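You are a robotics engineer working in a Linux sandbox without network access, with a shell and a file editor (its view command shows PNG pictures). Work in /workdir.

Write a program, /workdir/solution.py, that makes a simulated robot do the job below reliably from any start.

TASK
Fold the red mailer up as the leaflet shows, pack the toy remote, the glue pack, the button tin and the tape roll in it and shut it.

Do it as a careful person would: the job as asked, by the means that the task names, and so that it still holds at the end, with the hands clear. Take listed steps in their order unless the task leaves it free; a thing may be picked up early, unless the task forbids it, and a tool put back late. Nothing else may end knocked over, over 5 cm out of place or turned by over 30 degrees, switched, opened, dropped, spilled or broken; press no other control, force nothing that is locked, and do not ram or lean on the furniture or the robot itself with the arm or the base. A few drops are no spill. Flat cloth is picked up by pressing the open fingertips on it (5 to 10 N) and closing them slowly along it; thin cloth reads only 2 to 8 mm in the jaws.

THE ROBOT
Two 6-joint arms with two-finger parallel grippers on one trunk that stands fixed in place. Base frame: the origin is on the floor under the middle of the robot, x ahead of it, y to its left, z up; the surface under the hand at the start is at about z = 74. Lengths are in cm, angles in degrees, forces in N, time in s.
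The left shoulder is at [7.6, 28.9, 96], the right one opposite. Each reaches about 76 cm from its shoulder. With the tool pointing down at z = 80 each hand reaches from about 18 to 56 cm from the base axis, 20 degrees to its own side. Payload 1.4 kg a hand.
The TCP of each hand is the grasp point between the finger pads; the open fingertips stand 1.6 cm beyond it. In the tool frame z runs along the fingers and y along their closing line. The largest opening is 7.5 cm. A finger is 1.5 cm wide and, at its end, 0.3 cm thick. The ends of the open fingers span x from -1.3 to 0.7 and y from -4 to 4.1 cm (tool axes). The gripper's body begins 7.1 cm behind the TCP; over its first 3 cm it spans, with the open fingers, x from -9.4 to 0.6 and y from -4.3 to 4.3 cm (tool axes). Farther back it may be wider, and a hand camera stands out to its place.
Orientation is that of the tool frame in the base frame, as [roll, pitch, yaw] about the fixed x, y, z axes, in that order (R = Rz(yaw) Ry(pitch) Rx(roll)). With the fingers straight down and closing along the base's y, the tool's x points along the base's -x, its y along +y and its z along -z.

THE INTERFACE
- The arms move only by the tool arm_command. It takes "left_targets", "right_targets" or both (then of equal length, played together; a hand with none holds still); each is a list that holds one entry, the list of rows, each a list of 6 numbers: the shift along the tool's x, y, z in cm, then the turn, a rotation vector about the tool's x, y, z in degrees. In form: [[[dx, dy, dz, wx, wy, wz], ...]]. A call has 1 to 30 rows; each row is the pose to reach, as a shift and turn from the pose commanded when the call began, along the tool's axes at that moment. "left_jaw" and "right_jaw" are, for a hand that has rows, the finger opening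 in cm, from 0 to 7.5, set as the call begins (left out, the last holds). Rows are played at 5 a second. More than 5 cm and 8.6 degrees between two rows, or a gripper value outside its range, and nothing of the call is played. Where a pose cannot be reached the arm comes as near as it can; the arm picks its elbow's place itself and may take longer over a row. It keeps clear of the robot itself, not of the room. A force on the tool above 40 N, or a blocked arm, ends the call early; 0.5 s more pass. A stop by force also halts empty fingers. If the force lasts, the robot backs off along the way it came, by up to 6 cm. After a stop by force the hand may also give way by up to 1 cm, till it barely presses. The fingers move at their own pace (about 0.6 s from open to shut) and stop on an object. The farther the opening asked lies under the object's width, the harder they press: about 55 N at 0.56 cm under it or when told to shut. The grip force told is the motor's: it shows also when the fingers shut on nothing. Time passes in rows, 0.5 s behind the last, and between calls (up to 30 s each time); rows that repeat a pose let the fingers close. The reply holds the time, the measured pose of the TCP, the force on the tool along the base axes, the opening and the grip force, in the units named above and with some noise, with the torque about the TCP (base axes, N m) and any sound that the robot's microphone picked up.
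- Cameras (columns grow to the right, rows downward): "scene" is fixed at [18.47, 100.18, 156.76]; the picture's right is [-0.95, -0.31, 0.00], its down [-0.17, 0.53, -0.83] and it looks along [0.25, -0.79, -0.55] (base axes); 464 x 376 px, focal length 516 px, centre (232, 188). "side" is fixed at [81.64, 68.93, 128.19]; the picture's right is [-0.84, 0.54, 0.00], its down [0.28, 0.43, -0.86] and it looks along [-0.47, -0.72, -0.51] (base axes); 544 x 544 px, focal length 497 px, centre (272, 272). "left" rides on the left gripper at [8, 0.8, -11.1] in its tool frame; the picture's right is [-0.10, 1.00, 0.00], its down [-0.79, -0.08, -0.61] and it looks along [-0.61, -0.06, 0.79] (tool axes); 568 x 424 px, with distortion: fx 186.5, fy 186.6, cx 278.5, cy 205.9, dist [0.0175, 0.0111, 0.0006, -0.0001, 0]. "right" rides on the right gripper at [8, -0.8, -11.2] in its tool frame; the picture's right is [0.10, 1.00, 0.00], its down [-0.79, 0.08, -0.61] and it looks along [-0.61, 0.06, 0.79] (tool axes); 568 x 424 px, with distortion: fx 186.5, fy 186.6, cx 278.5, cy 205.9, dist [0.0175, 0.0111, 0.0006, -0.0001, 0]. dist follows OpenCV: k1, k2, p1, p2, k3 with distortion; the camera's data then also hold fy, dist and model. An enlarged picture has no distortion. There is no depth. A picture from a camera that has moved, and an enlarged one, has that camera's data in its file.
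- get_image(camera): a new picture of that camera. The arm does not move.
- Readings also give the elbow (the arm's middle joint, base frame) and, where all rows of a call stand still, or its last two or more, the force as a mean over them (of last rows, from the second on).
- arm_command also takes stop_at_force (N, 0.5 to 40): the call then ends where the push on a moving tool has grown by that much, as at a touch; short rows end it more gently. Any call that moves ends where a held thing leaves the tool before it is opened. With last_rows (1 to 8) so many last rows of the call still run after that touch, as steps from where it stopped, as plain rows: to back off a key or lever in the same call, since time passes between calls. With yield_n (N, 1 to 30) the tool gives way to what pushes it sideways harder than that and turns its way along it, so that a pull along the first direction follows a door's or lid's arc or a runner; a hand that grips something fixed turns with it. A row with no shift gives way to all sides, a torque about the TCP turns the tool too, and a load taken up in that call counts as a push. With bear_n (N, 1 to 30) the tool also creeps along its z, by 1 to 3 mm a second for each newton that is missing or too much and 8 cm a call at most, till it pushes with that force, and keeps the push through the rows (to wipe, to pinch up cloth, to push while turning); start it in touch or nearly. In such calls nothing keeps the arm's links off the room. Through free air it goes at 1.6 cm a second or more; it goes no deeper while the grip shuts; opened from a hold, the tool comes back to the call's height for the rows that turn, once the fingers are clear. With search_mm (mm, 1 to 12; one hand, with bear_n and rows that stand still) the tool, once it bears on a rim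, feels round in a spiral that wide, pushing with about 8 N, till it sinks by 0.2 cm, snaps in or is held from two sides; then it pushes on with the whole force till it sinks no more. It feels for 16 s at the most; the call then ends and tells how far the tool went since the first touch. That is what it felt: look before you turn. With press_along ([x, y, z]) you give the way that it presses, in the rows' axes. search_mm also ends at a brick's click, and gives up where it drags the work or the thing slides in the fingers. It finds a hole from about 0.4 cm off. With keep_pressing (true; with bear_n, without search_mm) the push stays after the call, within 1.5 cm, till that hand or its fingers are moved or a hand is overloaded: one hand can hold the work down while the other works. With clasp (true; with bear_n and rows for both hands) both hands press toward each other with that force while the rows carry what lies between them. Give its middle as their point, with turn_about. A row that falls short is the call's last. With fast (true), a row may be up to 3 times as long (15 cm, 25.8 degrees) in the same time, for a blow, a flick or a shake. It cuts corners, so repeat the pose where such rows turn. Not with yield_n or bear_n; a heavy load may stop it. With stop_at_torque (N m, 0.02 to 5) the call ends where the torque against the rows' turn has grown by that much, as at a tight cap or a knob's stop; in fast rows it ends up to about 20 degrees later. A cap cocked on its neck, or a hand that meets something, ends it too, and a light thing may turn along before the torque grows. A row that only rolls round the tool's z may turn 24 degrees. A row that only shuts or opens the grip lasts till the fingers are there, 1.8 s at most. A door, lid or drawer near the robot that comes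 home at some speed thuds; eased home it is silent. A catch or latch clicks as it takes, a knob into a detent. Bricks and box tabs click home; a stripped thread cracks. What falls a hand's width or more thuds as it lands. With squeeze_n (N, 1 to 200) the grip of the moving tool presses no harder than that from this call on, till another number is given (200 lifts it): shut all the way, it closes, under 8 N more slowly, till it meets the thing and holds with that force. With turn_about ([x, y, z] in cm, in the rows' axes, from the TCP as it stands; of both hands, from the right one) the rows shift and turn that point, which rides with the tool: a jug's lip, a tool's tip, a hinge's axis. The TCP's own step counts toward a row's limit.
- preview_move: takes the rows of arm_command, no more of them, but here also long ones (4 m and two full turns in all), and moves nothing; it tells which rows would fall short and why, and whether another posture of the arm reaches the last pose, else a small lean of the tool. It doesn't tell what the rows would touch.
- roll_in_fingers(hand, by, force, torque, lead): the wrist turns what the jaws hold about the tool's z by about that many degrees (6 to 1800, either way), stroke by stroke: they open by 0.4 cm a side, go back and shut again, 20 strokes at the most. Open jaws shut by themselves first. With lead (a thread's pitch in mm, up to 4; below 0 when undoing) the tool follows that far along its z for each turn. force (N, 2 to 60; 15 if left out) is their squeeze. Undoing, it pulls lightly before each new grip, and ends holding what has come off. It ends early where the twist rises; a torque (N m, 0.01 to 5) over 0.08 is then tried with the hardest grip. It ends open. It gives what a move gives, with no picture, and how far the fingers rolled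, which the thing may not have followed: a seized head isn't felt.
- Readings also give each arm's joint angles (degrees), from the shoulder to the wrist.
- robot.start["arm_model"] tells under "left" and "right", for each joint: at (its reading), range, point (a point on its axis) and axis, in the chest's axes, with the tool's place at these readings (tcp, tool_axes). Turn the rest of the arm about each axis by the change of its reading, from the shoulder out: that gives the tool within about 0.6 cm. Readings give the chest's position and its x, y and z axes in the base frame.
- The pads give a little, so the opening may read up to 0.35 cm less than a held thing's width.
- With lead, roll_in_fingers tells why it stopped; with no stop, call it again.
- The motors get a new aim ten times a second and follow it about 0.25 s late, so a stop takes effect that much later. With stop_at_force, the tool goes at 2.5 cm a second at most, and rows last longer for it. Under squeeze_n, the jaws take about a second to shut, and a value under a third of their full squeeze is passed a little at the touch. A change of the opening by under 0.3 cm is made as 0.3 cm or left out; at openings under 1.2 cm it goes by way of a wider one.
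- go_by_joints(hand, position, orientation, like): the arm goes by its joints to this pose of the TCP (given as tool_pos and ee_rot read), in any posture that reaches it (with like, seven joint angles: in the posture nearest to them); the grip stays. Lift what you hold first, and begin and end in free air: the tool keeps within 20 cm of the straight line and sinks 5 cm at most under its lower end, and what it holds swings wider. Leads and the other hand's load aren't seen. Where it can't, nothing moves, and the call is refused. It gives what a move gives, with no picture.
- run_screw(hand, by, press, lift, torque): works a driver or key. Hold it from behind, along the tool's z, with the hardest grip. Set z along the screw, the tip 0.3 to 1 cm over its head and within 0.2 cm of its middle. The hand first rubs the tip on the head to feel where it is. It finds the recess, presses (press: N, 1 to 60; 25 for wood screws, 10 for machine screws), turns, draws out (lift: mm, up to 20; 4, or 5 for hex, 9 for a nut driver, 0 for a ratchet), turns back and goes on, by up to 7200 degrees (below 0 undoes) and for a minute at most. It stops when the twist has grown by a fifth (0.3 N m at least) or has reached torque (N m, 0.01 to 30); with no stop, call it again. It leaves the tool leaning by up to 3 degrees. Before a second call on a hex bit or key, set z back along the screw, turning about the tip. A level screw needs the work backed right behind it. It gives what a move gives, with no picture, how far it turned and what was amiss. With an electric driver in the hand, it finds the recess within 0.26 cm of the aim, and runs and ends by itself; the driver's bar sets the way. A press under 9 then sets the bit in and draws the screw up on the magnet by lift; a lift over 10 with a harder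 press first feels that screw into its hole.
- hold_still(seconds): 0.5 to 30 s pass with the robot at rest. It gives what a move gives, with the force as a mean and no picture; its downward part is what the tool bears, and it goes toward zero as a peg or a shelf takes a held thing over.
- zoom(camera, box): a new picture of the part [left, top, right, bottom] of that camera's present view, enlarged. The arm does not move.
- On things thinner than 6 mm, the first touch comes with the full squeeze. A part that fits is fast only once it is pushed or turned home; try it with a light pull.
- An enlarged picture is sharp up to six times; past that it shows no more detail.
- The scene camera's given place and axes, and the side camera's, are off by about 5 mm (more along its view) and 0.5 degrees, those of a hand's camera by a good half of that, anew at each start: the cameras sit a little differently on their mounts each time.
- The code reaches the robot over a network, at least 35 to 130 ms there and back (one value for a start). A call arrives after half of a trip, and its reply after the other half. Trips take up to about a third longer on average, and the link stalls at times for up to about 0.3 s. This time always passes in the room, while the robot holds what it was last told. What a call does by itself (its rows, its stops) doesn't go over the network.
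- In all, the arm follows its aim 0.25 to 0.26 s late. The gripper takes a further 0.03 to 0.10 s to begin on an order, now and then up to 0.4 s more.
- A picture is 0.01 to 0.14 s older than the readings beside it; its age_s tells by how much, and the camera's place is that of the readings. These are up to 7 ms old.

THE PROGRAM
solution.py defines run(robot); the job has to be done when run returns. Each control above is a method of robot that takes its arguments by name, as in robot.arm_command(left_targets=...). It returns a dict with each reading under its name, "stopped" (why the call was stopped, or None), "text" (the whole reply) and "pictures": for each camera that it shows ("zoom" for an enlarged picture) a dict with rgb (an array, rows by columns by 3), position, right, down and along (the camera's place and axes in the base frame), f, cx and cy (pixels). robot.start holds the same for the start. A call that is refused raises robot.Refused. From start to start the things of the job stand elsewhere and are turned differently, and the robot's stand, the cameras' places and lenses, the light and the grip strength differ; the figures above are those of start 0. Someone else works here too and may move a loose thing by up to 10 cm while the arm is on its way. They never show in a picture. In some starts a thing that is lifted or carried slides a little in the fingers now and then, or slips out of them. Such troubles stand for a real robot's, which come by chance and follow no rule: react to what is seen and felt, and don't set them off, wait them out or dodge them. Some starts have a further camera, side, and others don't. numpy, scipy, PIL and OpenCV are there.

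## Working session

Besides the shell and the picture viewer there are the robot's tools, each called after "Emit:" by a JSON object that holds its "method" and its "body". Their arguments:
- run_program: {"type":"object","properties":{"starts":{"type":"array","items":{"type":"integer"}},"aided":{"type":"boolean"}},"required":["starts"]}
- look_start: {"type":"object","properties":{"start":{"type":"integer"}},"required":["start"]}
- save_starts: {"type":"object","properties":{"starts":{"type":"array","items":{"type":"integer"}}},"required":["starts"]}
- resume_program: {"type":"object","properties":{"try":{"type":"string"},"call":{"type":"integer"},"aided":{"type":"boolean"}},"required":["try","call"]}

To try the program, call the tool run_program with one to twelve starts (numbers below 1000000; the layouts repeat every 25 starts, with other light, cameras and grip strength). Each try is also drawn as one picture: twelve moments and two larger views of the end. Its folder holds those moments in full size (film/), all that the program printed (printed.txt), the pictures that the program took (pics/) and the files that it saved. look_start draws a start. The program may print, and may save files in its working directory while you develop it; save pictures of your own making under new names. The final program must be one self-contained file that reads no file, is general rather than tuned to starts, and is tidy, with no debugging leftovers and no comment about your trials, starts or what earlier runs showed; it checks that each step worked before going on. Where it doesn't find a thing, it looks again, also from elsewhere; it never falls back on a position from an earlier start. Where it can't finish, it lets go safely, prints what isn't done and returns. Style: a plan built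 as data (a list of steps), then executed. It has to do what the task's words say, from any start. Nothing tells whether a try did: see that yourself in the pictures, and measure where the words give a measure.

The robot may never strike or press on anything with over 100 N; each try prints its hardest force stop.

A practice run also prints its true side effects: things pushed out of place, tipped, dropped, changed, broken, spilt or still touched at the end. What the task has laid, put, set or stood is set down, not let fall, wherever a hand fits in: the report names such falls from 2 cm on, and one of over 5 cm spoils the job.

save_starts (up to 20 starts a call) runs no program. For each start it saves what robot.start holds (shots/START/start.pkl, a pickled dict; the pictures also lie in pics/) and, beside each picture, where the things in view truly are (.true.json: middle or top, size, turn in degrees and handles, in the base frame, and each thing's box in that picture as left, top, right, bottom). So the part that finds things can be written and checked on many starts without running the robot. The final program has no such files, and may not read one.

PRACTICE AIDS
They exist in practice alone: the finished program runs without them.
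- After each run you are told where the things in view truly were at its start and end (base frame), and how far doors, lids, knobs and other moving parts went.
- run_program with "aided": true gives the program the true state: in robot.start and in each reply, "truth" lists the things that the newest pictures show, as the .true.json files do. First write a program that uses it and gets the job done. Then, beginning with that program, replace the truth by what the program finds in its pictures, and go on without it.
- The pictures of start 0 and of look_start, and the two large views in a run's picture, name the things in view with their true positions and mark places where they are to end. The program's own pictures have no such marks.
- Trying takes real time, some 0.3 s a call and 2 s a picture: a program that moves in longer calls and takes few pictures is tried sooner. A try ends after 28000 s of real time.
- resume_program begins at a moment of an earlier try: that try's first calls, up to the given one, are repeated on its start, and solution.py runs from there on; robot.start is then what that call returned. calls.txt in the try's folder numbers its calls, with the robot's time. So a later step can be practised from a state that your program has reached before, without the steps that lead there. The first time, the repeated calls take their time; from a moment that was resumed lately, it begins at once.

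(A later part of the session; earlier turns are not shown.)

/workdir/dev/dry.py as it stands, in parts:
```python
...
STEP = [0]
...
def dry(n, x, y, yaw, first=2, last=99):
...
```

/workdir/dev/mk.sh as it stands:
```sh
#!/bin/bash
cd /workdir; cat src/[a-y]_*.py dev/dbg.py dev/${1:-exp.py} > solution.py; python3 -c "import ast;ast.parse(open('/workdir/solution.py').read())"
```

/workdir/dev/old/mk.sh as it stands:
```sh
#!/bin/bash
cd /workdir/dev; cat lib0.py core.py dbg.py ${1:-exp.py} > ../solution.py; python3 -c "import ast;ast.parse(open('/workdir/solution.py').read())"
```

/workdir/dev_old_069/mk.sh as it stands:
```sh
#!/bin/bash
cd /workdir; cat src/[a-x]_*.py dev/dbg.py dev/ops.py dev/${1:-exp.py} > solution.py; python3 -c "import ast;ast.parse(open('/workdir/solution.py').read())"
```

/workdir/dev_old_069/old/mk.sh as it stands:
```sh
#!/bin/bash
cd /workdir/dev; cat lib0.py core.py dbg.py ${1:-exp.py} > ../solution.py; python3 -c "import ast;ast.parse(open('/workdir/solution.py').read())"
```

```bash
cd /workdir; cat src/f_fold.py
```

```text
# ---------------------------------------------------------------- folding the tray
# Panels and points are named as for the right hand.

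def panel(name, **angles):
    """The pose of a panel in the mailer's frame at these angles of the folds."""
    def full(name):
        return name if name in MIDDLE_PANELS else 'right ' + name.replace('_', ' ')

    return panel_poses(np.eye(4), {full(key): angle for key, angle in angles.items()})[full(name)]


def spring(angle):
    """The moment (N cm) that holds a long crease when it is first bent to this angle."""
    return min(0.55 * angle + 5, 1.1 * angle)


def withdrawn(target, distance):
    return target[0] @ pose([0, 0, -distance])


def pinch(job, side, target, what, **options):
    """Shuts the fingers on one layer of card."""
    job.move({side: target}, {side: 0}, hold=3, **options)
    need(0.1 < job.arms[side].width < 0.9, f'the {side} hand missed the {what}')


def on_floor(job, side, height=CARD, force=0, brace=(0, 0)):
    """The shut fingers on the floor panel, braced against the other hand's push."""
    return job.target(side, (-1, -3.5, height), 0, 38, -8, push=(-brace[0], -brace[1], -force))


def pin_floor(job, side):
    if job.holder != 'floor':
        job.move({side: [on_floor(job, side, 9), on_floor(job, side, 1.5)]}, {side: 0})
        job.move({side: [on_floor(job, side), on_floor(job, side, force=20)]}, step=1)
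        job.holder = 'floor'


def lift_ear(job, side):
    """Catches the cut edge of the front ear with one fingertip and bends the ear up, so that a finger fits under it."""
    helper, ear, opening, edge, length = OTHER[side], side + ' front ear', 4.5, 15.35, 4.85

    def finger(u, z, inward=0, down=0):
        return job.target(side, (u, -7.4, z), 0, 15, -3, (0, -opening / 2, 1.6), (-inward, 0, -down))

    def arc(angle, force):
        return finger(edge - length + length * cos(angle), length * sin(angle), force * cos(angle), force * sin(angle) / 2)

    def pinned(brace=0):
        return on_floor(job, helper, force=20, brace=(brace, 0))

    job.move({side: finger(edge + 3, 8)}, {side: opening})
    pin_floor(job, helper)
    for force in (4, 3.5, 4.5, 3, 5, 4, None):
        job.locate(ear)
        if job.angles[ear] > 7:
            return
        need(force, 'the ear stays flat')
        job.move({side: finger(edge + 1.2, 1)})
        job.move({side: [finger(edge + 0.85, 0), finger(edge + 0.75, 0, 0, 1.5), finger(edge, 0, 2, 1.5), finger(edge, 0, force, 1.5),
                         finger(edge, 0, force, 1)], helper: [pinned()] * 3 + [pinned(force / 2)]}, step=0.4, hold=1)
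        job.move({side: [arc(angle, force) for angle in (1, 2.5, 5, 9, 14, 20, 26, 32)]}, hold=1)
        job.move({side: [arc(28, 0.5 * force), arc(26, 0), finger(edge + 1.5, 2.5), finger(edge + 3, 6)],
                  helper: [pinned(force / 3), pinned()]}, step=0.8)


def lift_front(job, side):
    """Pinches the lifted ear and bends the front wall up by it, so that a finger fits under the wall."""
    ear = side + ' front ear'

    def scoop(u, z, force=0):
        return job.target(side, (u, -8.2, z), 0, 36, -5, (0, -1.3, 1.6), (-force, 0, -force))

    def held(wall, angle, share=0):
        T, moment = panel('front_ear', front=wall, front_ear=angle), share * spring(wall) / 2
        return job.aimed(side, at(T, (12.7, -8.2, CARD / 2)), T[:3, :3] @ -X, T[:3, :3] @ -Y,
                         push=moment / 2.8 * np.array([0, sin(wall), cos(wall)]), moment=-moment * X)

    if job.angles.get('front', 0) > 10:
        return
    pin_floor(job, OTHER[side])
    job.move({side: [scoop(18.5, 6), scoop(16.9, 1.8)]}, {side: 2.6})
    job.move({side: [scoop(16.6, 1.5), scoop(16.2, 0.2), scoop(15.6, 0.2, 1), scoop(14.9, 0.2, 1)]}, step=0.4)
    job.move({side: [scoop(14.2, 0.7), held(0, 50)]}, step=0.6)
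    pinch(job, side, held(0, 50), 'ear')
    job.move({side: [held(wall, 50 + wall / 2.2, 1) for wall in np.linspace(0, 35, 7)]}, hold=3)
    job.move({side: [held(25, 55, 0.5), held(15, 45), held(15, 35)]})
    job.move({side: [held(15, 35)] * 2 + [withdrawn(held(15, 35), 4), job.target(side, (16, -9, 8), 45, 36, 15)]}, {side: 2.6})
    job.angles.update({'front': 15, ear: 33})
    job.locate('front', ear)
    need(job.angles['front'] > 8, 'the front wall stays flat')


def on_wall(job, side, angle=89, press=0, moment=0, up=0, brace=(0, 0)):
    """The hand that holds the front wall at an angle, and with it presses the mailer on the table."""
    u, tilt, radius = job.grip[side]
    point = (u, -5.4 - radius * cos(angle), CARD / 2 + radius * sin(angle) + up)
    return job.target(side, point, 90, tilt, 90 - angle, (0.6, 0, 1.6), (-brace[0], brace[1], -press), (-moment, 0, 0))


def scoop_front(job, side):
    """Gets one finger under the front wall, lifts it and shuts on it."""
    helper, pitch = OTHER[side], 30

    def finger(v, z, opening, push=(0, 0), u=5.5):
        return job.target(side, (u, v, z), 90, 44, pitch, (0.6, opening / 2, 1.6), (0, *push))

    def under(angle, opening, depth, share=1):
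        force = share * 0.75 * spring(angle) / 5.75
        return finger(-5.4 - 5.75 * cos(angle) + depth * sin(pitch), 5.75 * sin(angle) - depth * cos(pitch), opening,
                      (force * sin(angle), force * cos(angle)))

    pin_floor(job, helper)
    job.move({side: [finger(-10.5, 8, 4, u=12), finger(-11.5, 6, 4), finger(-12.2, 3, 4)]}, {side: 4})
    for _ in range(3):
        angle = job.angles['front']
        depth, opening = (2.55, 2.8) if angle > 27 else ((5.75 * sin(angle) - 0.5) / cos(pitch), 4)
        job.move({side: [finger(-12.2, 2.2, opening), finger(-11.9, 0.5, opening), under(angle, opening, depth, 0)]}, {side: opening}, step=0.7)
        job.move({side: [under(lifted, opening, depth) for lifted in np.linspace(angle + 8, 60, 5)],
                  helper: on_floor(job, helper, force=20, brace=(0, 3))}, step=0.6, hold=3)
        if angle > 27:
            break
        job.move({side: [under(45, opening, depth, 0.6), under(30, opening, depth, 0.2), under(24, opening, depth, 0), finger(-12.2, 2.2, opening)],
                  helper: on_floor(job, helper, force=20)}, step=0.7)
        job.angles['front'] = 36
        job.locate('front')
    job.grip[side] = (5.5, 44, 3.2)
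    pinch(job, side, on_wall(job, side, 60, 3, 35), 'front wall', step=0.6)
    job.move({helper: [on_floor(job, helper), on_floor(job, helper, 11), job.parked(helper)], side: on_wall(job, side, 60, 8, 35)})
    job.holder = side


def stand_front(job, side):
    """Bends the front wall well past upright, so that it springs back to stand by itself."""
    if job.angles['front'] < 55:
        scoop_front(job, side)
    else:
        hold_wall(job, side)
    top = max(angle for angle in range(90, 143) if angle == 90 or job.arms[side].solve(on_wall(job, side, angle)[0])[2] > 4)
    job.move({side: [on_wall(job, side, angle, 12, spring(angle) + 12 * 3.2 * cos(angle)) for angle in np.linspace(70, top, 6)]})
    job.wait(10)
    job.move({side: [on_wall(job, side, angle, 8, 1.3 * (angle - 84)) for angle in (top - 16, 105, 85)]})
    job.move({side: on_wall(job, side, 85)}, {side: 2.5}, hold=2)
    job.angles.update({'front': 83, side + ' front ear': 3})
    job.locate('front')
    need(job.angles['front'] > 72, 'the front wall does not stand')
    job.move({side: on_wall(job, side, 85)}, hold=1)
    pinch(job, side, on_wall(job, side, 85), 'front wall')
    job.move({side: on_wall(job, side, 88, 8)})
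    job.angles['front'] = 88


def hold_wall(job, side, press=8, moment=0):
    """Has this hand hold the front wall, and the other one let go of it."""
    if job.holder != side:
        job.grip[side], angle = (7, 38, 3.2), job.angles['front']
        job.move({side: [on_wall(job, side, angle, up=9), on_wall(job, side, angle, up=4)]}, {side: 3})
        job.move({side: on_wall(job, side, angle)}, step=1.5)
        pinch(job, side, on_wall(job, side, angle), 'front wall')
        release_wall(job)
    job.move({side: on_wall(job, side, 89, press, moment)})
    job.holder, job.angles['front'] = side, 89


def release_wall(job):
    side, job.holder = job.holder, None
    if side in SIDES:
        job.move({side: on_wall(job, side)})
        job.move({side: [on_wall(job, side)] * 2 + [on_wall(job, side, up=5), on_wall(job, side, up=9),
                                                    job.target(side, (16, -6, 14), 70, 30, 8), job.parked(side)]}, {side: 3})


def fold_front_ear(job, side):
    """Pinches the front ear and bends it far enough to spring back square."""
    ear = side + ' front ear'

    def held(angle, height=2.3, moment=0):
        T = panel('front_ear', front=88, front_ear=angle)
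        return job.aimed(side, at(T, (14.3, -5.4 - height, CARD / 2)), T[:3, :3] @ (0.2, 1, 0), T[:3, :3] @ -X, moment=moment * Z)

    hold_wall(job, OTHER[side])
    job.locate(ear)
    start = job.angles[ear] + 11
    job.move({side: held(start, 11)}, {side: 4.5})
    job.move({side: held(start)}, step=2)
    pinch(job, side, held(start), 'front ear')
    job.move({side: [held(angle, moment=angle / 18) for angle in np.linspace(start, 157, 9)]}, turn=8, hold=5)
    job.move({side: [held(angle) for angle in np.linspace(157, 88, 5)]}, turn=8)
    job.move({side: [held(88), held(88), held(88, 11), job.target(side, (18, 1, 12), 0, 25, 5)]}, {side: 3.5})
    job.angles[ear] = 86
    job.locate(ear)
    need(job.angles[ear] > 72, 'the front ear springs back too far')


def fold_back_ear(job, side):
    """While the other hand lifts the blank, slips the shut fingers under the back ear; then turns the ear over."""
    helper, ear = OTHER[side], side + ' back ear'

    def under(angle, radius=3.4):
        force = min(angle, 150) / 60
        return job.target(side, at(panel('back_ear', back_ear=angle), (10.5 + radius, 7.4, -CARD)), 0, np.interp(angle, (15, 120), (40, 5)),
                          push=(-force * sin(angle), 0, force * cos(angle)))

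    hold_wall(job, helper)
    job.move({side: [job.target(side, (17.5, 7.4, 11), 0, 30), job.target(side, (17.5, 7.4, 2), 0, 40)],
              helper: [on_wall(job, helper, 86), on_wall(job, helper, 84, up=3)]}, {side: 0})
    job.move({side: [job.target(side, (16.8, 7.4, 0.7), 0, 40), under(15)]}, step=0.8)
    job.move({helper: [on_wall(job, helper, 84), on_wall(job, helper, 92, 10, 15)]}, step=1)
    job.move({side: [under(angle) for angle in np.linspace(15, 163, 11)]}, step=1, turn=4, hold=5)
    job.move({side: [under(140), under(115), under(90), under(75), under(75, 9)]}, step=1.5)
    job.park(side)
    job.angles.update({ear: 86, 'front': 91})
    job.locate(ear)
    need(job.angles[ear] > 72, 'the back ear springs back too far')


def on_strip(job, side, u, z, tilt, outward=0, down=0):
    """The fingers at the middle of the strip that makes the side wall."""
    return job.target(side, (u, -0.5, z), 0, tilt, np.interp(u, (14, 19), (33, 0)), push=(outward, 0, -down))


def loosen_strip(job, side):
    """While the other hand lifts the blank, gets under the side strip and bends it up, so that its end stays off the table."""
    helper, folds = OTHER[side], [f'{side} {name}' for name in ('outer', 'top', 'inner')]

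    def path(*rows):
        return [on_strip(job, side, *row) for row in rows]

    hold_wall(job, helper)
    job.move({side: path((24.5, 11, 40), (24.5, 2, 40)), helper: [on_wall(job, helper, 86), on_wall(job, helper, 84, up=4)]}, {side: 0})
    job.move({side: path((23.5, 1.2, 40), (21.3, 1.1, 40))}, step=0.8)
    job.move({helper: [on_wall(job, helper, 84), on_wall(job, helper, 90, 12, 10)]}, step=1)
    job.move({side: path((20.3, 3, 40, -0.3, -1), (19, 4.6, 40, -0.6, -1))}, step=0.8, hold=2)
    job.move({side: path((20.5, 2.5, 40), (21.5, 1.3, 40), (24.5, 1.8, 40), (25, 9, 35))}, step=1.2)
    job.park(side)
    job.angles.update({folds[0]: 10, 'front': 90})
    job.loose |= set(folds)
    job.locate(folds[0])
    need(strip_end(job, side)[2] > 1.2, 'the side strip stays flat')


def strip_end(job, side):
    sign = job.arms[side].sign
    return at(panel_poses(np.eye(4), job.angles)[side + ' inner'], (sign * 22.7, 0, 0)) * (sign, 1, 1)


def on_back_ear(job, side, angle, pitch, press=0, moment=0, brace=0, out=0):
    """The hand that holds the back wall at an angle by its folded ear."""
    _, v, z = at(panel('back', back=angle), (0, 8.1, 2.65)) + out * np.array([0, -sin(pitch), cos(pitch)])
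    return job.target(side, (10.5, v, z), 0, 0, pitch, push=(-brace, 0, -press), moment=(moment + press * (v - 5.4), 0, 0))


def take_back_ear(job, side, angle, pitch):
    job.move({side: [on_back_ear(job, side, angle, pitch + 14, out=9), on_back_ear(job, side, angle, pitch + 4, out=4)]}, {side: 3})
    job.move({side: on_back_ear(job, side, angle, pitch)}, step=1.5)
    pinch(job, side, on_back_ear(job, side, angle, pitch), 'back ear')


def turn_back(job, side, start, end, pitch):
    job.move({side: [on_back_ear(job, side, angle, pitch + angle - start, 8 + angle / 22, 0.6 * spring(angle))
                     for angle in np.linspace(start, end, 8)]}, hold=3)
    job.angles['back'] = end


def raise_back(job, side):
    """One hand turns the back wall half up by its ear, the other takes over and holds it upright."""
    helper = OTHER[side]
    hold_wall(job, helper)
    take_back_ear(job, side, 0, -3)
    turn_back(job, side, 0, 46, -3)
    release_wall(job)
    job.loose |= {'lid', 'tuck'}
    job.locate('back')
    take_back_ear(job, helper, 46, 1)
    job.move({helper: on_back_ear(job, helper, 46, 1, 8, 18), side: on_back_ear(job, side, 46, 43)})
    job.move({side: [on_back_ear(job, side, 46, 43, out=out) for out in (0, 0, 5)] + [job.target(side, (18, -2, 12), 0, 20, 20), job.parked(side)]}, {side: 3})
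    turn_back(job, helper, 46, 88, 1)
    job.holder = 'back'
    job.locate('back')
    need(job.angles['back'] > 78, 'the back wall is not upright')


def close_side(job, side):
    """Pushes the side strip up, rolls it over the ears with one finger, pinches the two walls together and seats their tabs."""
    helper, arm = OTHER[side], job.arms[side]

    def path(*rows):
        return [on_strip(job, side, *row) for row in rows]

    def holding(brace):
        if job.holder == 'back':
            return on_back_ear(job, helper, 88, 43, 12, 32, brace)
        return on_wall(job, helper, 89, 12, 8, brace=(brace, 0))

    job.move({side: path((25, 9, 35), (24.5, 2, 40), (23.5, 1.1, 40), (21.3, 1.1, 40)), helper: holding(0)}, {side: 0}, step=2)
    job.move({side: path((19.5, 3.8, 40, -0.5, -1), (16.6, 6.5, 35, -1.3, -0.9), (13.6, 7.8, 22, -1.5, -0.5), (11.2, 8.4, 8, -1.5)),
              helper: holding(1)}, step=0.8, turn=5)
    job.move({side: path((11, 8.4, 4, -1.5))}, {side: 4}, hold=2)
    job.move({side: path((10.1, 7.6, 0, -1.5, 1.5), (9.75, 6.4, 0, -1.5, 3), (9.75, 4.5, 0, 0.5, 3), (9.75, 2.2, 0, 1.5, 2.5),
                         (9.75, 1, 0, 2, 1.5))}, step=0.7, turn=5, hold=2)
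    for squeeze in (10, 25, 200):
        job.move({side: path((10.45, 1, 0)), helper: holding(0)}, {side: 0}, step=0.25, hold=5, squeeze_n=squeeze)
        if arm.width < 1.15:
            break
    job.move({side: path((10.45, 1, 0))}, {side: 3}, hold=2, squeeze_n=200)
    job.move({side: path((10.45, 8.5, 0))}, step=2)
    job.move({side: path((10.35, 8.5, 0))}, {side: 0}, hold=2)
    job.move({side: path((10.35, 6.2, 0), (10.35, 6.15, 0, 0, 7))}, step=0.7, hold=3)
    job.move({side: path((10.35, 6.2, 0), (10.35, 9, 0))}, step=1)
    job.move({side: [job.target(side, (17, -3, 12), 0, 12, 25), job.parked(side)]})
    shut = {f'{side} {name}': angle for name, angle in SIDE_WALL.items()}
    job.angles.update(shut, front=90, back=90)
    job.loose -= set(shut)
    job.locate(side + ' outer')
    need(job.angles[side + ' outer'] > 82, 'the side wall springs open')
    job.angles.update(shut)
    job.loose -= set(shut)


def leave_back(job, side):
    """This hand takes the front wall, and the other lets go of the back ear."""
    helper = OTHER[side]
    job.holder = None
    hold_wall(job, side, 12, 8)
    job.move({helper: on_back_ear(job, helper, 88, 43)})
    job.move({helper: [on_back_ear(job, helper, 88, 43, out=out) for out in (0, 0, 6)] + [job.target(helper, (19, -2, 12), 0, 20, 25), job.parked(helper)]}, {helper: 3})
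    job.locate()


def finish_tray(job):
    release_wall(job)
    job.angles.update(front=90, back=90)
    job.loose -= {'front', 'back'}
    job.locate()


SIDE_WALL = {'front ear': 90, 'back ear': 90, 'outer': 90, 'top': 82, 'inner': 98}
```

```bash
cd /workdir; cat src/h_pack.py src/i_shut.py src/y_plan.py; cat dev/dbg.py dev/exp.py dev/dry.py
```

```text
# ---------------------------------------------------------------- packing

# name: (size, place in the tray)
GOODS = {'toy remote': ((14, 4, 1.8), (0, 2.55)), 'glue pack': ((5.8, 2.6, 2), (0, -1.9)),
         'tape roll': ((4.1, 4.1, 1.9), (5.95, -1.95)), 'button tin': ((3.9, 3.9, 2), (6, -1.95))}


def grip_pose(point, bearing, lean, roll=0):
    """The fingertips at a point, leaning from the vertical toward a bearing."""
    ahead = np.array([cos(bearing), sin(bearing), 0])
    R = rot(ahead, roll) @ aim(ahead * sin(lean) - Z * cos(lean), -ahead)
    return pose(point - R @ TIP, R)


def body_room(T):
    """How far the hand's camera and wrist stay from the robot's trunk."""
    points = at(T, [(10, 1.9, -13.4), (10, -1.9, -13.4), (10, 1.9, -10.6), (10, -1.9, -10.6), (-4.4, 0, -19.7)])
    return min(np.maximum(points[:, 0] - 16.8, points[:, 2] - 86.3).min(), (np.hypot(points[:, 0] - 6, abs(points[:, 1]) - 30) - 5.5).min())


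def choose_grip(arm, size, point, yaw):
    outward, options = math.degrees(math.atan2(point[1] + 30 * arm.sign, point[0] - 6)), []
    if size[0] == size[1]:
        ways = [(outward + turn, False) for turn in range(-60, 61, 15)]
    else:
        ways = [(yaw + turn, turn % 180 == 0) for turn in range(0, 360, 180 if size[0] > 7 else 90)]
    for bearing, across in ways:
        for lean in range(0 if size[0] > 7 else 21, 50, 3):
            for roll in (0, -7, 7, -14, 14):
                T = grip_pose(point, bearing, lean, roll)
                if all(arm.inverse(U)[1] > 5 and body_room(U) > 1 for U in (T, T @ pose([0, 0, -5]), pose([0, 0, 3]) @ T)):
                    options.append((lean + 3 * abs(roll) + abs(wrap(bearing - outward)) / 10 + 8 * across, bearing, lean, roll, across))
    need(options, 'it is out of reach')
    return min(options)[1:]


def pack(job, name):
    size, (u, v) = GOODS[name]
    foot, yaw = job.find(name)
    side = 'left' if foot[1] > 0 else 'right'
    arm, point = job.arms[side], foot + 0.75 * Z
    bearing, lean, roll, across = choose_grip(arm, size, point, yaw)
    long, wide = size[:2] if across else size[1::-1]
    T = grip_pose(point, bearing, lean, roll)
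    job.move({side: [pose([0, 0, 5]) @ T @ pose([0, 0, -5]), T @ pose([0, 0, -5])]}, {side: min(7.5, wide + 2.5)})
    job.move({side: T}, step=1.2, hold=1)
    job.move({side: T}, {side: 0}, hold=5, squeeze_n=10)
    held = arm.width
    need(held > wide - 0.7, 'the hand missed it')
    level = grip_pose(point, 0, lean)[:3, :3].T
    sole = TIP + level @ (0, 0, -0.75)
    corners = sole + np.array([(i * long / 2, j * wide / 2, 0) for i in (-1, 1) for j in (-1, 1)]) @ level.T * (0.8 if size[0] == size[1] else 1)
    way = (90, lean, 22 if size[0] > 7 else 0) if across else (0, -8 if u else 0, 21)

    def carried(v, z, u=u):
        P = job.target(side, (u, v, z), *way, tip=sole * (1, arm.sign, 1))[0]
        return pose([0, 0, TABLE + z - at(P, corners)[:, 2].min()]) @ P

    vs = (-0.5, 0.4, 1.6) if across else (-3.8, -2.5, -2.4)
    job.move({side: [pose([0, 0, 3]) @ T, pose([0, 0, 8]) @ T, carried(-6, 9, 26), carried(-5, 9, u + 5), carried(vs[0], 8.5)]})
    need(arm.width > held - 0.5, 'it slipped out')
    job.move({side: [carried(vs[1], 6.3), carried(vs[2], 2.5), carried(v, 0.7), carried(v, 0.3), (carried(v, 0.3), np.r_[-1.5 * Z, 0, 0, 0])]}, step=1, hold=1)
    job.move({side: carried(v, 0.3)}, {side: max(held, wide) + 0.7}, hold=3, squeeze_n=200)
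    job.move({side: [carried((v + vs[2]) / 2, 2.5), carried(vs[1], 6.3), carried(vs[0], 8.5)]}, step=1.5)
    job.move({side: [carried(-5, 9, u + 5), carried(-6, 9, 24), job.parked(side)]})
    job.locate()

# ---------------------------------------------------------------- shutting

def offset(job, side, target, shift):
    """A target's pose, shifted along the mailer's axes."""
    return pose(job.place[:3, :3] @ np.multiply(shift, (job.arms[side].sign, 1, 1))) @ target[0]


def fold_wing(job, side):
    """Turns the lid's wing in with the shut fingers, far enough that it springs back to just inside the side wall."""
    wing = side + ' wing'

    def behind(angle, share=1):
        force = share * min(1 + angle / 60, 3.3)
        T, marks = panel('wing', back=90, lid=5 * force * cos(angle), wing=angle), (0, 20, 45, 70, 90, 130, 170)
        return job.target(side, at(T, (13.05, 15.3, -0.45)), 0, np.interp(angle, marks, (35, 35, 35, 35, 30, 15, 5)),
                          np.interp(angle, marks, (0, 5, 22, 39, 52, 58, 62)), push=force * T[:3, 2])

    hold_wall(job, OTHER[side], 14, 8)
    job.locate(wing)
    start = behind(-22, 0)
    job.move({side: [offset(job, side, start, (5, -8, 3)), offset(job, side, start, (4, 0, 2)), start]}, {side: 0})
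    job.move({side: [behind(angle) for angle in (*range(0, 151, 15), 160, 172)]}, step=0.8, turn=5, hold=1)
    job.wait(6)
    job.move({side: [behind(150, 0.7), behind(125, 0.4), behind(100, 0), behind(80, 0), job.target(side, (16, -2, 12), 0, 30, 35)]}, step=1.2)
    job.park(side)
    job.angles[wing] = 100
    job.locate(wing)
    need(job.angles[wing] > 90, 'the wing springs back too far')


def crease_tuck(job, side):
    """Pinches the tuck flap and bends it as far as the wings allow."""
    helper = OTHER[side]

    def held(tuck, lid, tuck_moment=0, lid_moment=0, out=0):
        force = (tuck_moment - lid_moment) / 10.47
        point = at(panel('tuck', back=90, lid=lid, tuck=tuck), (2.5 + out * sin(30), 24.27 + out * cos(30), CARD / 2))
        return job.target(side, point, 90, 30, lid + tuck, push=force * np.array([0, cos(lid), sin(lid)]),
                          moment=(tuck_moment + 2.6 * force * cos(tuck)) * X)

    def moment(angle):
        return math.copysign(min(0.36 * abs(angle), 9 + 0.085 * abs(angle)), angle)

    hold_wall(job, helper, 14, 8)
    job.locate('lid', 'tuck')
    tuck, lid = job.angles['tuck'], job.angles['lid']
    job.move({side: [offset(job, side, held(tuck, lid, out=6), (4, -8, 0)), held(tuck, lid, out=6)]}, {side: 4.5})
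    job.move({side: held(tuck, lid)}, step=1.5)
    pinch(job, side, held(tuck, lid), 'tuck flap')
    stages = ((10, 0), (25, 0), (40, -3), (55, -8), (70, -14), (85, -20), (100, -29), (112, -37), (122, -45))
    job.move({side: [held(tuck, lid, moment(tuck), moment(lid)) for tuck, lid in stages],
              helper: on_wall(job, helper, 89, 14, 8, brace=(0, -1.5))}, turn=6, hold=2)
    job.wait(6)
    job.move({side: [held(100, -35, 9, -5), held(75, -15, 0, 3), held(72, 3, 0, 8), held(73, -6)], helper: on_wall(job, helper, 89, 10, 8)})
    job.move({side: [held(73, -6)] * 2 + [held(73, -6, out=6), job.target(side, (14, 0, 22), 90, 30, 20), job.parked(side)]}, {side: 4})
    release_wall(job)
    job.angles.update(front=90, lid=-8, tuck=66)
    job.locate('lid', 'tuck')
    need(job.angles['tuck'] > 40, 'the tuck flap springs back too far')


def cage_tuck(job, side):
    """Bends the tuck flap down with one fingertip until flap and lid stand as a wedge between the open fingers, and pinches that."""
    lid, tuck = job.angles['lid'], job.angles['tuck']
    share = np.interp(lid, (-10, 45), (0, 1))
    lids = lid + (1 - share) * np.array([0, 4, 13, 23, 31]) + share * np.array([0, 3, 4, 3, 2])
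    pitches = (1 - share) * np.array([22, 18, 12, 8, 5]) + share * 31

    def finger(lid, tuck, pitch, radius=3.3, beyond=0, down=0, opening=5.3):
        point = at(panel('tuck', back=90, lid=lid, tuck=tuck), (1.5, 21.67 + radius, 0)) + beyond * np.array([0, sin(pitch), -cos(pitch)])
        return job.target(side, point, 90, 24, pitch, (0.6, opening / 2, 1.6), (0, 0, -down))

    start = finger(lid, tuck, pitches[0])
    job.move({side: [offset(job, side, start, shift) for shift in ((14, -3, 4), (0, 0, 4), (0, 0, 1.2))]}, {side: 5.3}, squeeze_n=200)
    job.move({side: [start, finger(lids[1], 86, pitches[1], down=1.5), finger(lids[2], 98, pitches[2], down=2.5),
                     finger(lids[3], 102, pitches[3], 4.5, down=2), finger(lids[4], 108, pitches[4], 5.08, 0.8, 2)]}, step=0.7)
    job.move({side: finger(lids[4] + 1, 112, pitches[4] - 2, 5.08, 0.6, 1.5, 5)}, {side: 0}, hold=3, squeeze_n=12)
    need(2.4 < job.arms[side].width < 5.2, 'the lid slipped out of the pinch')


def shut_lid(job, side):
    """Swings the pinched lid down until its flap is inside the front wall; the other hand takes over and presses it home."""
    helper, arm, end = OTHER[side], job.arms[side], 71

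    def on_lid(lid, force=0, over=0, u=6):
        return job.target(helper, at(panel('lid', back=90, lid=lid), (u, 18.7, -0.25)) + over * Z, 0, 38, 5, push=(0, 0, -force))

    job.move({helper: [job.target(helper, (18, -2, 18), 0, 30, 5), job.target(helper, (10, -1, 14), 0, 38, 5)]}, {helper: 0})
    cage_tuck(job, side)
    grasp = inv(job.place) @ arm.now()
    _, v, z = at(grasp, (0, -arm.sign * arm.width / 2, 1.6))
    start = math.degrees(math.atan2(5.4 - v, z - 5.95))

    def swung(lid, press=0, out=0):
        T = job.place @ about(np.array([0, 5.4, 5.95]), X, lid - start) @ grasp @ pose([0, 0, -out])
        return T, np.r_[press * (job.place[:3, :3] @ (0, 0.7 * sin(lid), -1)), 0, 0, 0]

    first, second = np.linspace(start, end, 4)[1:3]
    job.move({side: [swung(lid, 2) for lid in (first, second, end)],
              helper: [on_lid(first, over=3, u=9), on_lid(second, over=2, u=7), on_lid(end - 1)]}, step=2.5, turn=7.5)
    job.move({side: [swung(end + 1, out=out) for out in (0.3, 1, 2.5, 6)], helper: [on_lid(end + more, 4) for more in (3, 6, 10, 14)]},
             {side: arm.width + 0.5}, step=0.8, squeeze_n=200)
    job.move({helper: [on_lid(90, 5), on_lid(90, 10)], side: job.target(side, (8, -8, 14), 90, 30, 30)}, step=1.5, hold=2)
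    job.wait(6)
    job.move({helper: [on_lid(90), on_lid(90, over=5), job.parked(helper)], side: job.parked(side)})
    job.wait(3)
    job.angles.update(lid=89, tuck=91)
    job.locate('lid', 'tuck')
    need(job.angles['lid'] > 84, 'the lid springs open')

# ---------------------------------------------------------------- the plan

PLAN = [
    ('find the blank and calibrate the hands on it', survey),
    ('square the blank up', square_up),
    ('lift the right front ear', lift_ear, 'right'),
    ('lift the front wall', lift_front, 'right'),
    ('stand the front wall up', stand_front, 'right'),
    ('fold the left front ear in', fold_front_ear, 'left'),
    ('fold the left back ear in', fold_back_ear, 'left'),
    ('loosen the left side', loosen_strip, 'left'),
    ('fold the right front ear in', fold_front_ear, 'right'),
    ('fold the right back ear in', fold_back_ear, 'right'),
    ('loosen the right side', loosen_strip, 'right'),
    ('raise the back wall', raise_back, 'right'),
    ('roll the right side wall in', close_side, 'right'),
    ('let go of the back wall', leave_back, 'right'),
    ('roll the left side wall in', close_side, 'left'),
    ('let go of the tray', finish_tray),
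    ('pack the toy remote', pack, 'toy remote'),
    ('pack the glue pack', pack, 'glue pack'),
    ('pack the tape roll', pack, 'tape roll'),
    ('pack the button tin', pack, 'button tin'),
    ('fold the left wing in', fold_wing, 'left'),
    ('fold the right wing in', fold_wing, 'right'),
    ('crease the tuck flap', crease_tuck, 'right'),
    ('shut the lid', shut_lid, 'right'),
]

import pickle, os, sys, time, traceback
from PIL import Image
np.set_printoptions(precision=2, suppress=True, linewidth=200)
TNAME = {'front wall': 'front', 'back wall': 'back', 'lid': 'lid', 'tuck flap': 'tuck'}
for _s in SIDES:
    for _a, _b in (('front ear', 'front ear'), ('back ear', 'back ear'), ('outer wall', 'outer'), ('wall top', 'top'), ('inner wall', 'inner'), ('lid wing', 'wing')): TNAME[_s + ' ' + _a] = _s + ' ' + _b
SHORT = lambda n: ''.join(w[0] for w in n.split()).upper() if ' ' in n else n
LOG = []
def say(*a): LOG.append(' '.join(map(str, a))); open('log.txt', 'a').write(LOG[-1] + '\n')
def caller():
    f = sys._getframe(2); out = []
    while f and f.f_code.co_name not in ('drive', 'run'):
        if f.f_code.co_name not in ('move', 'play', 'call', 'park', 'pinch', 'locate'): out.append('%s:%d' % (f.f_code.co_name, f.f_lineno - f.f_code.co_firstlineno))
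        f = f.f_back
    return '<'.join(out)
class Dev(Job):
    snaps = True
    def __init__(s, robot):
        Job.__init__(s, robot); s.calls = 0; s.ang = {}; s.things = {}; s.trueM = None; s.gauge = np.eye(4); s.lags = []; s.pics = []; s.t = 0
        s.fixed = {k: {a: b for a, b in c.items() if a != 'rgb'} for k, c in robot.start['pictures'].items() if k in ('scene', 'side')}; s.absorb(robot.start)
    def absorb(s, r):
        t = r.get('truth') or []
        for x in t:
            old = s.things.get(x['name'])
            if old and x['name'] in GOODS and np.linalg.norm(np.subtract(old['centre'], x['centre'])) > 1.5 and min(a.width for a in s.arms.values()) < 9: say('   moved', x['name'], old['centre'], '->', x['centre'], x['yaw'], x['tilt'])
            s.things[x['name']] = x
            if x['name'] == 'red mailer': s.trueM = pose([*x['centre'][:2], TABLE], rot(Z, x['yaw'])); s.lift = (x['centre'][2] - 74.15, x['tilt'])
        s.ang.update({TNAME[x['name'][11:]]: x['now'] for x in t if 'now' in x})
    def call(s, name, **kw):
        r = Job.call(s, name, **kw); s.calls += 1; s.absorb(r); s.t = r.get('t', s.t)
        if 'left_tool_pos' in r:
            for line in r['text'].split('\n'):
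                key = line.split(':')[0]
                if not (key.startswith(('left_', 'right_', 'chest')) or key == 't' or 'joints allow' in key or not key): say('  !! call', s.calls, caller(), line[:170])
            s.lags.append({k: dict(call=s.calls, told=a.inverse(a.told)[0], read=a.inverse(a.read)[0], head=a.heading.copy(), push=a.push, plan=a.planned) for k, a in s.arms.items()})
        return r
    def row(s, arm, goal, push):
        T = Job.row(s, arm, goal, push)
        if arm.margin < 0: say('  IK', caller(), arm.side, 'margin %.0f' % arm.margin, arm.planned.round(0))
        return T
    def state(s):
        if s.trueM is None: return ''
        D = inv(s.place) @ s.gauge @ s.trueM
        return ' '.join('%s=%.0f' % (SHORT(k), s.ang[k]) for k in PANELS if abs(s.ang.get(k, 0)) >= 1.5 and (k in s.loose or abs(s.ang[k] - s.angles.get(k, 0)) > 2.5)) + ' d(%.1f %.1f %.0f)' % (D[0, 3], D[1, 3], heading(D)) + (' up%.1f/%d' % s.lift if s.lift[0] > 0.25 or s.lift[1] > 1 else '')
    def snap(s, name, p=(0, 0, 4), size=44):
        cam = 'side' if 'side' in s.fixed else 'scene'; c = s.fixed[cam]; q = at(inv(camera_pose(c)) @ s.place, p); u, v = c['cx'] + c['f'] * q[0] / q[2], c['cy'] + c['f'] * q[1] / q[2]; h = size * c['f'] / q[2] / 2
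        W, H = 2 * c['cx'], 2 * c['cy']
        r = s.call('zoom', camera=cam, box=[int(max(0, u - h)), int(max(0, v - h * H / W)), int(min(W, u + h)), int(min(H, v + h * H / W))])
        Image.fromarray(r['pictures']['zoom']['rgb']).save('s%03d_%s.jpg' % (s.calls, name), quality=88)
    def move(s, paths, *a, **k):
        who = caller()
        try: Job.move(s, paths, *a, **k)
        finally:
            near = [x for x in paths if at(s.arms[x].goal, TIP)[2] < TABLE + 8 or s.arms[x].push.any() or 'tuck' in who or 'lid' in who]
            if s.snaps and near and not who.startswith(('survey', 'square_up')): s.snap(who.split('<')[0].replace(':', '_'))
            if not who.startswith('survey'): say('  [%d %s]' % (s.calls, who), s.state() if s.snaps and near else '', *['|%s e%s w%.2f' % (x[0], (at(inv(s.place) @ s.arms[x].now(), TIP) - at(inv(s.place) @ s.arms[x].goal, TIP)).round(1).tolist(), s.arms[x].width) for x in paths])
    def locate(s, *unknown):
        before = (s.place, dict(s.angles), sorted(s.loose | set(unknown)), unknown); s.seen = []
        try: return Job.locate(s, *unknown)
        finally:
            pickle.dump(dict(views=s.seen, before=before, after=(s.place, dict(s.angles)), true=(s.gauge @ s.trueM if s.trueM is not None else None, dict(s.ang)), things=s.things, gauge=s.gauge, arms={k: (a.now(), a.width, a.q) for k, a in s.arms.items()}), open('v%03d.pkl' % s.calls, 'wb'))
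            say('  <%d locate %s t=%.0f> (%.1f %.1f %.0f) ag %.2f' % (s.calls, caller(), s.t, *s.place[:2, 3], heading(s.place), AG[-1] if AG else 0), s.state(), '| err', *['%s%+.0f' % (SHORT(k), s.angles.get(k, 0) - s.ang.get(k, 0)) for k in before[2] if abs(s.angles.get(k, 0) - s.ang.get(k, 0)) > 1.5])
    def find(s, name):
        x = s.things[name]; return at(s.gauge, np.array(x['centre']) - Z * GOODS[name][0][2] / 2), x['yaw'] + heading(s.gauge)
    def mark(s, name):
        s.wait(0.5); d = {k: v for k, v in s.__dict__.items() if k not in ('robot', 'seen')}; pickle.dump({**d, "arms": {k: a.__dict__ for k, a in s.arms.items()}}, open("state_%s.pkl" % name, "wb"))
AG = []; _fit_mailer = fit_mailer; _calibrate = calibrate; _View = View; CUR = []
def fit_mailer(*a, **k): r = _fit_mailer(*a, **k); AG.append(r[2]); return r
class View(_View):
    def __init__(v, camera, picture, place):
        _View.__init__(v, camera, picture, place)
        if CUR and hasattr(CUR[0], 'seen') and picture is not CUR[0].scene_picture: CUR[0].seen.append((camera, picture, place))
def calibrate(job, sightings):
    t = time.time(); r = _calibrate(job, sightings)
    if len(sightings) > 4:
        if job.trueM is not None:
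            a = np.subtract(*(job.things['red mailer %s inner wall' % k]['centre'] for k in SIDES[::-1])) if all('red mailer %s inner wall' % k in job.things for k in SIDES) else job.trueM[:3, 0]
            job.gauge = job.place @ inv(on_table(*job.trueM[:2, 3], math.degrees(math.atan2(a[1], a[0]))))
        say('  cal', len(sightings), 'misfit med %.1f max %.1f' % (np.median(r), max(r)), 'gauge', at(job.gauge, (40, 0, 74)) - (40, 0, 74), '%.1f' % heading(job.gauge), 't %.1f' % (time.time() - t))
        pickle.dump(dict(sightings=sightings, views=job.seen, place=job.place, things=job.things, gauge=job.gauge, errors={k: a.errors for k, a in job.arms.items()}, start=job.robot.start), open('cal.pkl', 'wb'))
    return r
def resume(robot, path):
    G = Dev.__new__(Dev); G.__dict__.update(pickle.load(open(path, 'rb'))); G.robot = robot
    for k, d in list(G.arms.items()): G.arms[k] = Arm.__new__(Arm); G.arms[k].__dict__.update(d)
    return G
def drive(job, first=0, last=99):
    CUR[:] = [job]; job.seen = []
    try:
        for n, (what, step, *args) in list(enumerate(PLAN))[first:last + 1]:
            if n > first: job.mark('%02d' % n)
            say('== %d %s call %d t %.0f' % (n, what, job.calls, job.t)); step(job, *args)
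        job.mark('%02d' % (n + 1)); say('== end call', job.calls); print('done', n, 't %.0f' % job.t)
    except Exception as e:
        say(traceback.format_exc(limit=-2)); print('step', n, what, 'call', job.calls, repr(e)); job.snap('failed')
    pickle.dump(job.lags, open('lags.pkl', 'wb'))
def run(robot):
    drive(Dev(robot))
"""dry.py layout x y yaw [first last]: plays the plan on a fake robot, reports reach and clearance trouble"""
exec(open('/workdir/dev/base.py').read()); exec(open('/workdir/dev/model.py').read())
for _f in glob.glob('/workdir/src/y_*.py'): exec(open(_f).read())
exec(open('/workdir/dev/dbg.py').read()); os.makedirs('/tmp/dry', exist_ok=True); os.chdir('/tmp/dry')
FULL = os.environ.get('FULL'); WORST = {}
def note(kind, value, more=''):
    key = (kind, STEP[0], sys._getframe(1).f_locals.get('who', ''))
    if value < WORST.get(key, (99,))[0]: WORST[key] = (value, more)
STEP = [0]
class Fake:
    class Refused(Exception): pass
    def __init__(s, n):
        s.start = shot(n); s.K = {k: Linkage(s.start, k) for k in SIDES}
        s.T = {k: read_pose(s.start, k) for k in s.K}; s.jaw = {k: 7.5 for k in s.K}; s.held = 0.25
    def reply(s):
        r = dict(stopped=None, text='t: 0', t=0, pictures={}, truth=[])
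        for k in s.K:
            q = s.K[k].inverse(s.T[k])[0]
            if s.job: a = s.job.arms[k]; q = a.planned
            F = s.K[k].forward(q)[0]; r[k + '_tool_pos'] = F[:3, 3]; r[k + '_ee_rot'] = Rotation.from_matrix(F[:3, :3]).as_euler('xyz', degrees=True)
            r[k + '_joint angles'] = np.insert(q, 2, 0); r[k + '_gripper_width'] = s.jaw[k] or s.held
        return r
    def arm_command(s, **kw):
        who = caller().replace('arm_command:1<', '')
        s.held = {12: 4.0, 10: 4.2 if 'pack' in who else 0.9, 200: 0.25}.get(kw.get('squeeze_n'), s.held); T0 = dict(s.T); N = max(len(kw[k + '_targets'][0]) for k in s.K if k + '_targets' in kw)
        for i in range(N):
            for k in s.K:
                if k + '_targets' in kw: s.T[k] = T0[k] @ nudge(kw[k + '_targets'][0][i]); s.jaw[k] = kw.get(k + '_jaw', s.jaw[k])
            if i % 3 == 0 or i == N - 1:
                S = {k: parts(s.K[k], s.T[k], s.jaw[k])[0] for k in s.K}; LK = ('motor', 'j4', 'fore', 'upper')
                if FULL:
                    C = {k: [np.vstack([P[::1 if l else 3] for n, P in S[k].items() if (n in LK) == l]) for l in (False, True)] for k in S}
                    for l1 in (0, 1):
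                        tree = cKDTree(C['left'][l1])
                        for l2 in (0, 1):
                            d = tree.query(C['right'][l2], distance_upper_bound=6)[0].min() - (0, 0.7, 1.7)[l1 + l2]
                            if d < 2.5: note('ARMS', d, ('hands', 'hand-link', 'links')[l1 + l2])
                for k in S:
                    P = np.vstack([S[k][n] for n in S[k] if n not in ('upper', 'fore')])
                    d = min(np.maximum(P[:, 0] - 16.5, P[:, 2] - 85.8).min(), np.maximum(np.hypot(S[k]['cam'][:, 0] - 6, abs(S[k]['cam'][:, 1]) - 30) - 5.5, S[k]['cam'][:, 2] - 100).min())
                    if d < 0.7: note('BODY', d, k)
        return s.reply()
    def hold_still(s, **kw): return s.reply()
class Dry(Job):
    def locate(s, *unknown):
        if STEP[0] == 2 and s.__dict__.get('again'): s.angles['right front ear'] = 12
        s.again = STEP[0] == 2
        for k in unknown: s.angles.setdefault(k, 0)
    def find(s, name):
        x = {t['name']: t for t in s.robot.start['truth']}[name]; return np.array(x['centre']) - Z * GOODS[name][0][2] / 2, x['yaw']
    def row(s, arm, goal, push):
        T = Job.row(s, arm, goal, push); who = caller()
        if arm.margin < 3: note('IK', arm.margin, '%s %s' % (arm.side, arm.planned.round(0)))
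        if FULL:
            pp = parts(s.robot.K[arm.side], goal, s.robot.jaw[arm.side])[0]; tip = at(goal, TIP); poses = panel_poses(s.place, s.angles)
            for n, P in pp.items():
                z = P[(P - tip) @ goal[:3, 2] < -3][:, 2]
                if len(z) and z.min() < TABLE + 1: note('TABLE', z.min() - TABLE, arm.side + ' ' + n)
                if n != 'upper' and (FULL == '2' or n[:2] not in ('f+', 'f-') or abs(at(inv(s.place), tip)[2]) > 9 and not push.any()):
                    for pn, d in panel_dist(P, poses).items():
                        if d < 0.8: note('BOX', d, '%s %s %s tip %s' % (arm.side, n, pn, at(inv(s.place), tip).round(1)))
        return T
def dry(n, x, y, yaw, first=2, last=99):
    F = Fake(n); F.job = None; job = F.job = Dry(F); job.place = on_table(x, y, yaw); WORST.clear()
    if first == 0:
        job.place = on_table(39, 0, -90)
        for l in LOOKOUTS: job.move({k: job.target(k, *l) for k in SIDES}, dict.fromkeys(SIDES, 0))
        job.place = on_table(x, y, yaw)
    job.move({k: job.target(k, (14, -1, 11), 0, 12, 10) for k in SIDES})
    for i, (what, step, *args) in list(enumerate(PLAN))[2:last + 1]:
        STEP[0] = i; step(job, *args)
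    return [(k, v) for k, v in WORST.items() if k[1] >= first]
if __name__ == '__main__':
    a = sys.argv[1:]
    for k, v in dry(int(a[0]), *map(float, a[1:4]), *map(int, a[4:])): print(*k, '%.1f' % v[0], v[1])
```

```bash
cd /workdir; sed -i "s/10: 4.2 if 'pack' in who else 0.9/10: 4.2 if 16 <= STEP[0] <= 19 else 0.9/" dev/dry.py; time python3 dev/dry.py 9 39 0 -90 0 2>&1 | tail -30; for x in 37 42 44; do echo "== $x"; python3 dev/dry.py 9 $x 0 -90 2>&1 | tail -30; done
```

```text
Traceback (most recent call last):
  File "/workdir/dev/dry.py", line 75, in <module>
    for k, v in dry(int(a[0]), *map(float, a[1:4]), *map(int, a[4:])): print(*k, '%.1f' % v[0], v[1])
                ~~~^^^^^^^^^^^^^^^^^^^^^^^^^^^^^^^^^^^^^^^^^^^^^^^^^^
  File "/workdir/dev/dry.py", line 71, in dry
    STEP[0] = i; step(job, *args)
                 ~~~~^^^^^^^^^^^^
  File "/workdir/src/h_pack.py", line 50, in pack
    need(held > wide - 0.7, 'the hand missed it')
    ~~~~^^^^^^^^^^^^^^^^^^^^^^^^^^^^^^^^^^^^^^^^^
  File "/workdir/src/c_arm.py", line 21, in need
    raise Failed(complaint)
Failed: the hand missed it
== 37
Traceback (most recent call last):
  File "/workdir/dev/dry.py", line 75, in <module>
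    for k, v in dry(int(a[0]), *map(float, a[1:4]), *map(int, a[4:])): print(*k, '%.1f' % v[0], v[1])
                ~~~^^^^^^^^^^^^^^^^^^^^^^^^^^^^^^^^^^^^^^^^^^^^^^^^^^
  File "/workdir/dev/dry.py", line 71, in dry
    STEP[0] = i; step(job, *args)
                 ~~~~^^^^^^^^^^^^
  File "/workdir/src/h_pack.py", line 50, in pack
    need(held > wide - 0.7, 'the hand missed it')
    ~~~~^^^^^^^^^^^^^^^^^^^^^^^^^^^^^^^^^^^^^^^^^
  File "/workdir/src/c_arm.py", line 21, in need
    raise Failed(complaint)
Failed: the hand missed it
== 42
Traceback (most recent call last):
  File "/workdir/dev/dry.py", line 75, in <module>
    for k, v in dry(int(a[0]), *map(float, a[1:4]), *map(int, a[4:])): print(*k, '%.1f' % v[0], v[1])
                ~~~^^^^^^^^^^^^^^^^^^^^^^^^^^^^^^^^^^^^^^^^^^^^^^^^^^
  File "/workdir/dev/dry.py", line 71, in dry
    STEP[0] = i; step(job, *args)
                 ~~~~^^^^^^^^^^^^
  File "/workdir/src/h_pack.py", line 50, in pack
    need(held > wide - 0.7, 'the hand missed it')
    ~~~~^^^^^^^^^^^^^^^^^^^^^^^^^^^^^^^^^^^^^^^^^
  File "/workdir/src/c_arm.py", line 21, in need
    raise Failed(complaint)
Failed: the hand missed it
== 44
Traceback (most recent call last):
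  File "/workdir/dev/dry.py", line 75, in <module>
    for k, v in dry(int(a[0]), *map(float, a[1:4]), *map(int, a[4:])): print(*k, '%.1f' % v[0], v[1])
                ~~~^^^^^^^^^^^^^^^^^^^^^^^^^^^^^^^^^^^^^^^^^^^^^^^^^^
  File "/workdir/dev/dry.py", line 71, in dry
    STEP[0] = i; step(job, *args)
                 ~~~~^^^^^^^^^^^^
  File "/workdir/src/h_pack.py", line 50, in pack
    need(held > wide - 0.7, 'the hand missed it')
    ~~~~^^^^^^^^^^^^^^^^^^^^^^^^^^^^^^^^^^^^^^^^^
  File "/workdir/src/c_arm.py", line 21, in need
    raise Failed(complaint)
Failed: the hand missed it
real	0m3.659s
user	0m3.679s
sys	0m0.080s
```

```bash
cd /workdir; python3 - <<'E'
import re
s=open('dev/dry.py').read()
s=s.replace("s.held = {12: 4.0, 10: 4.2 if 16 <= STEP[0] <= 19 else 0.9, 200: 0.25}","s.held = {12: 4.0, 10: 5.8 if 16 <= STEP[0] <= 19 else 0.9, 200: 0.25}")
open('dev/dry.py','w').write(s)
E
grep -n "s.held =" dev/dry.py | cut -c1-200; time python3 dev/dry.py 9 39 0 -90 0 2>&1 | tail -30; for x in 37 42 44; do echo "== $x"; python3 dev/dry.py 9 $x 0 -90 2>&1 | tail -30; done
```

```text
14:        s.T = {k: read_pose(s.start, k) for k in s.K}; s.jaw = {k: 7.5 for k in s.K}; s.held = 0.25
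25:        s.held = {12: 4.0, 10: 5.8 if 16 <= STEP[0] <= 19 else 0.9, 200: 0.25}.get(kw.get('squeeze_n'), s.held); T0 = dict(s.T); N = max(len(kw[k + '_targets'][0]) for k in s.K if k + '_targets' in
== 37
BODY 4 scoop_front:13<stand_front:3<dry:8<<module>:74 0.4 right
BODY 4 scoop_front:17<stand_front:3<dry:8<<module>:74 -0.6 right
BODY 4 scoop_front:22<stand_front:3<dry:8<<module>:74 0.2 right
BODY 4 scoop_front:28<stand_front:3<dry:8<<module>:74 0.4 right
BODY 4 stand_front:7<dry:8<<module>:74 0.5 right
== 42
IK 11 take_back_ear:2<raise_back:4<dry:8<<module>:74 -3.4 right [22. 77. 24. 80. 89. 22.]
IK 11 take_back_ear:3<raise_back:4<dry:8<<module>:74 -3.4 right [22. 77. 24. 80. 89. 22.]
IK 11 turn_back:1<raise_back:5<dry:8<<module>:74 -3.4 right [22. 77. 24. 80. 89. 22.]
== 44
IK 6 fold_back_ear:14<dry:8<<module>:74 -4.8 left [23. 78. 24. 75. 85. 23.]
IK 6 fold_back_ear:15<dry:8<<module>:74 -3.4 left [22. 77. 24. 76. 85. 22.]
IK 9 fold_back_ear:14<dry:8<<module>:74 -5.0 right [23. 78. 24. 75. 85. 23.]
IK 9 fold_back_ear:15<dry:8<<module>:74 -3.6 right [22. 77. 24. 76. 85. 22.]
IK 11 take_back_ear:1<raise_back:4<dry:8<<module>:74 -9.8 right [21. 73. 24. 81. 90. 21.]
IK 11 take_back_ear:2<raise_back:4<dry:8<<module>:74 -18.1 right [21. 78. 24. 80. 89. 21.]
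IK 11 take_back_ear:3<raise_back:4<dry:8<<module>:74 -18.1 right [21. 78. 24. 80. 89. 21.]
IK 11 turn_back:1<raise_back:5<dry:8<<module>:74 -18.1 right [21. 78. 24. 80. 89. 21.]
IK 22 crease_tuck:16<dry:8<<module>:74 -1.7 right [ 24.  52.  24.  90.  63. -63.]
IK 22 crease_tuck:17<dry:8<<module>:74 1.9 right [ 25.  51.  29.  85.  63. -62.]
real	0m5.290s
user	0m5.404s
sys	0m0.058s
```

```bash
cd /workdir; bash dev/mk.sh
```

```text
(no output)
```

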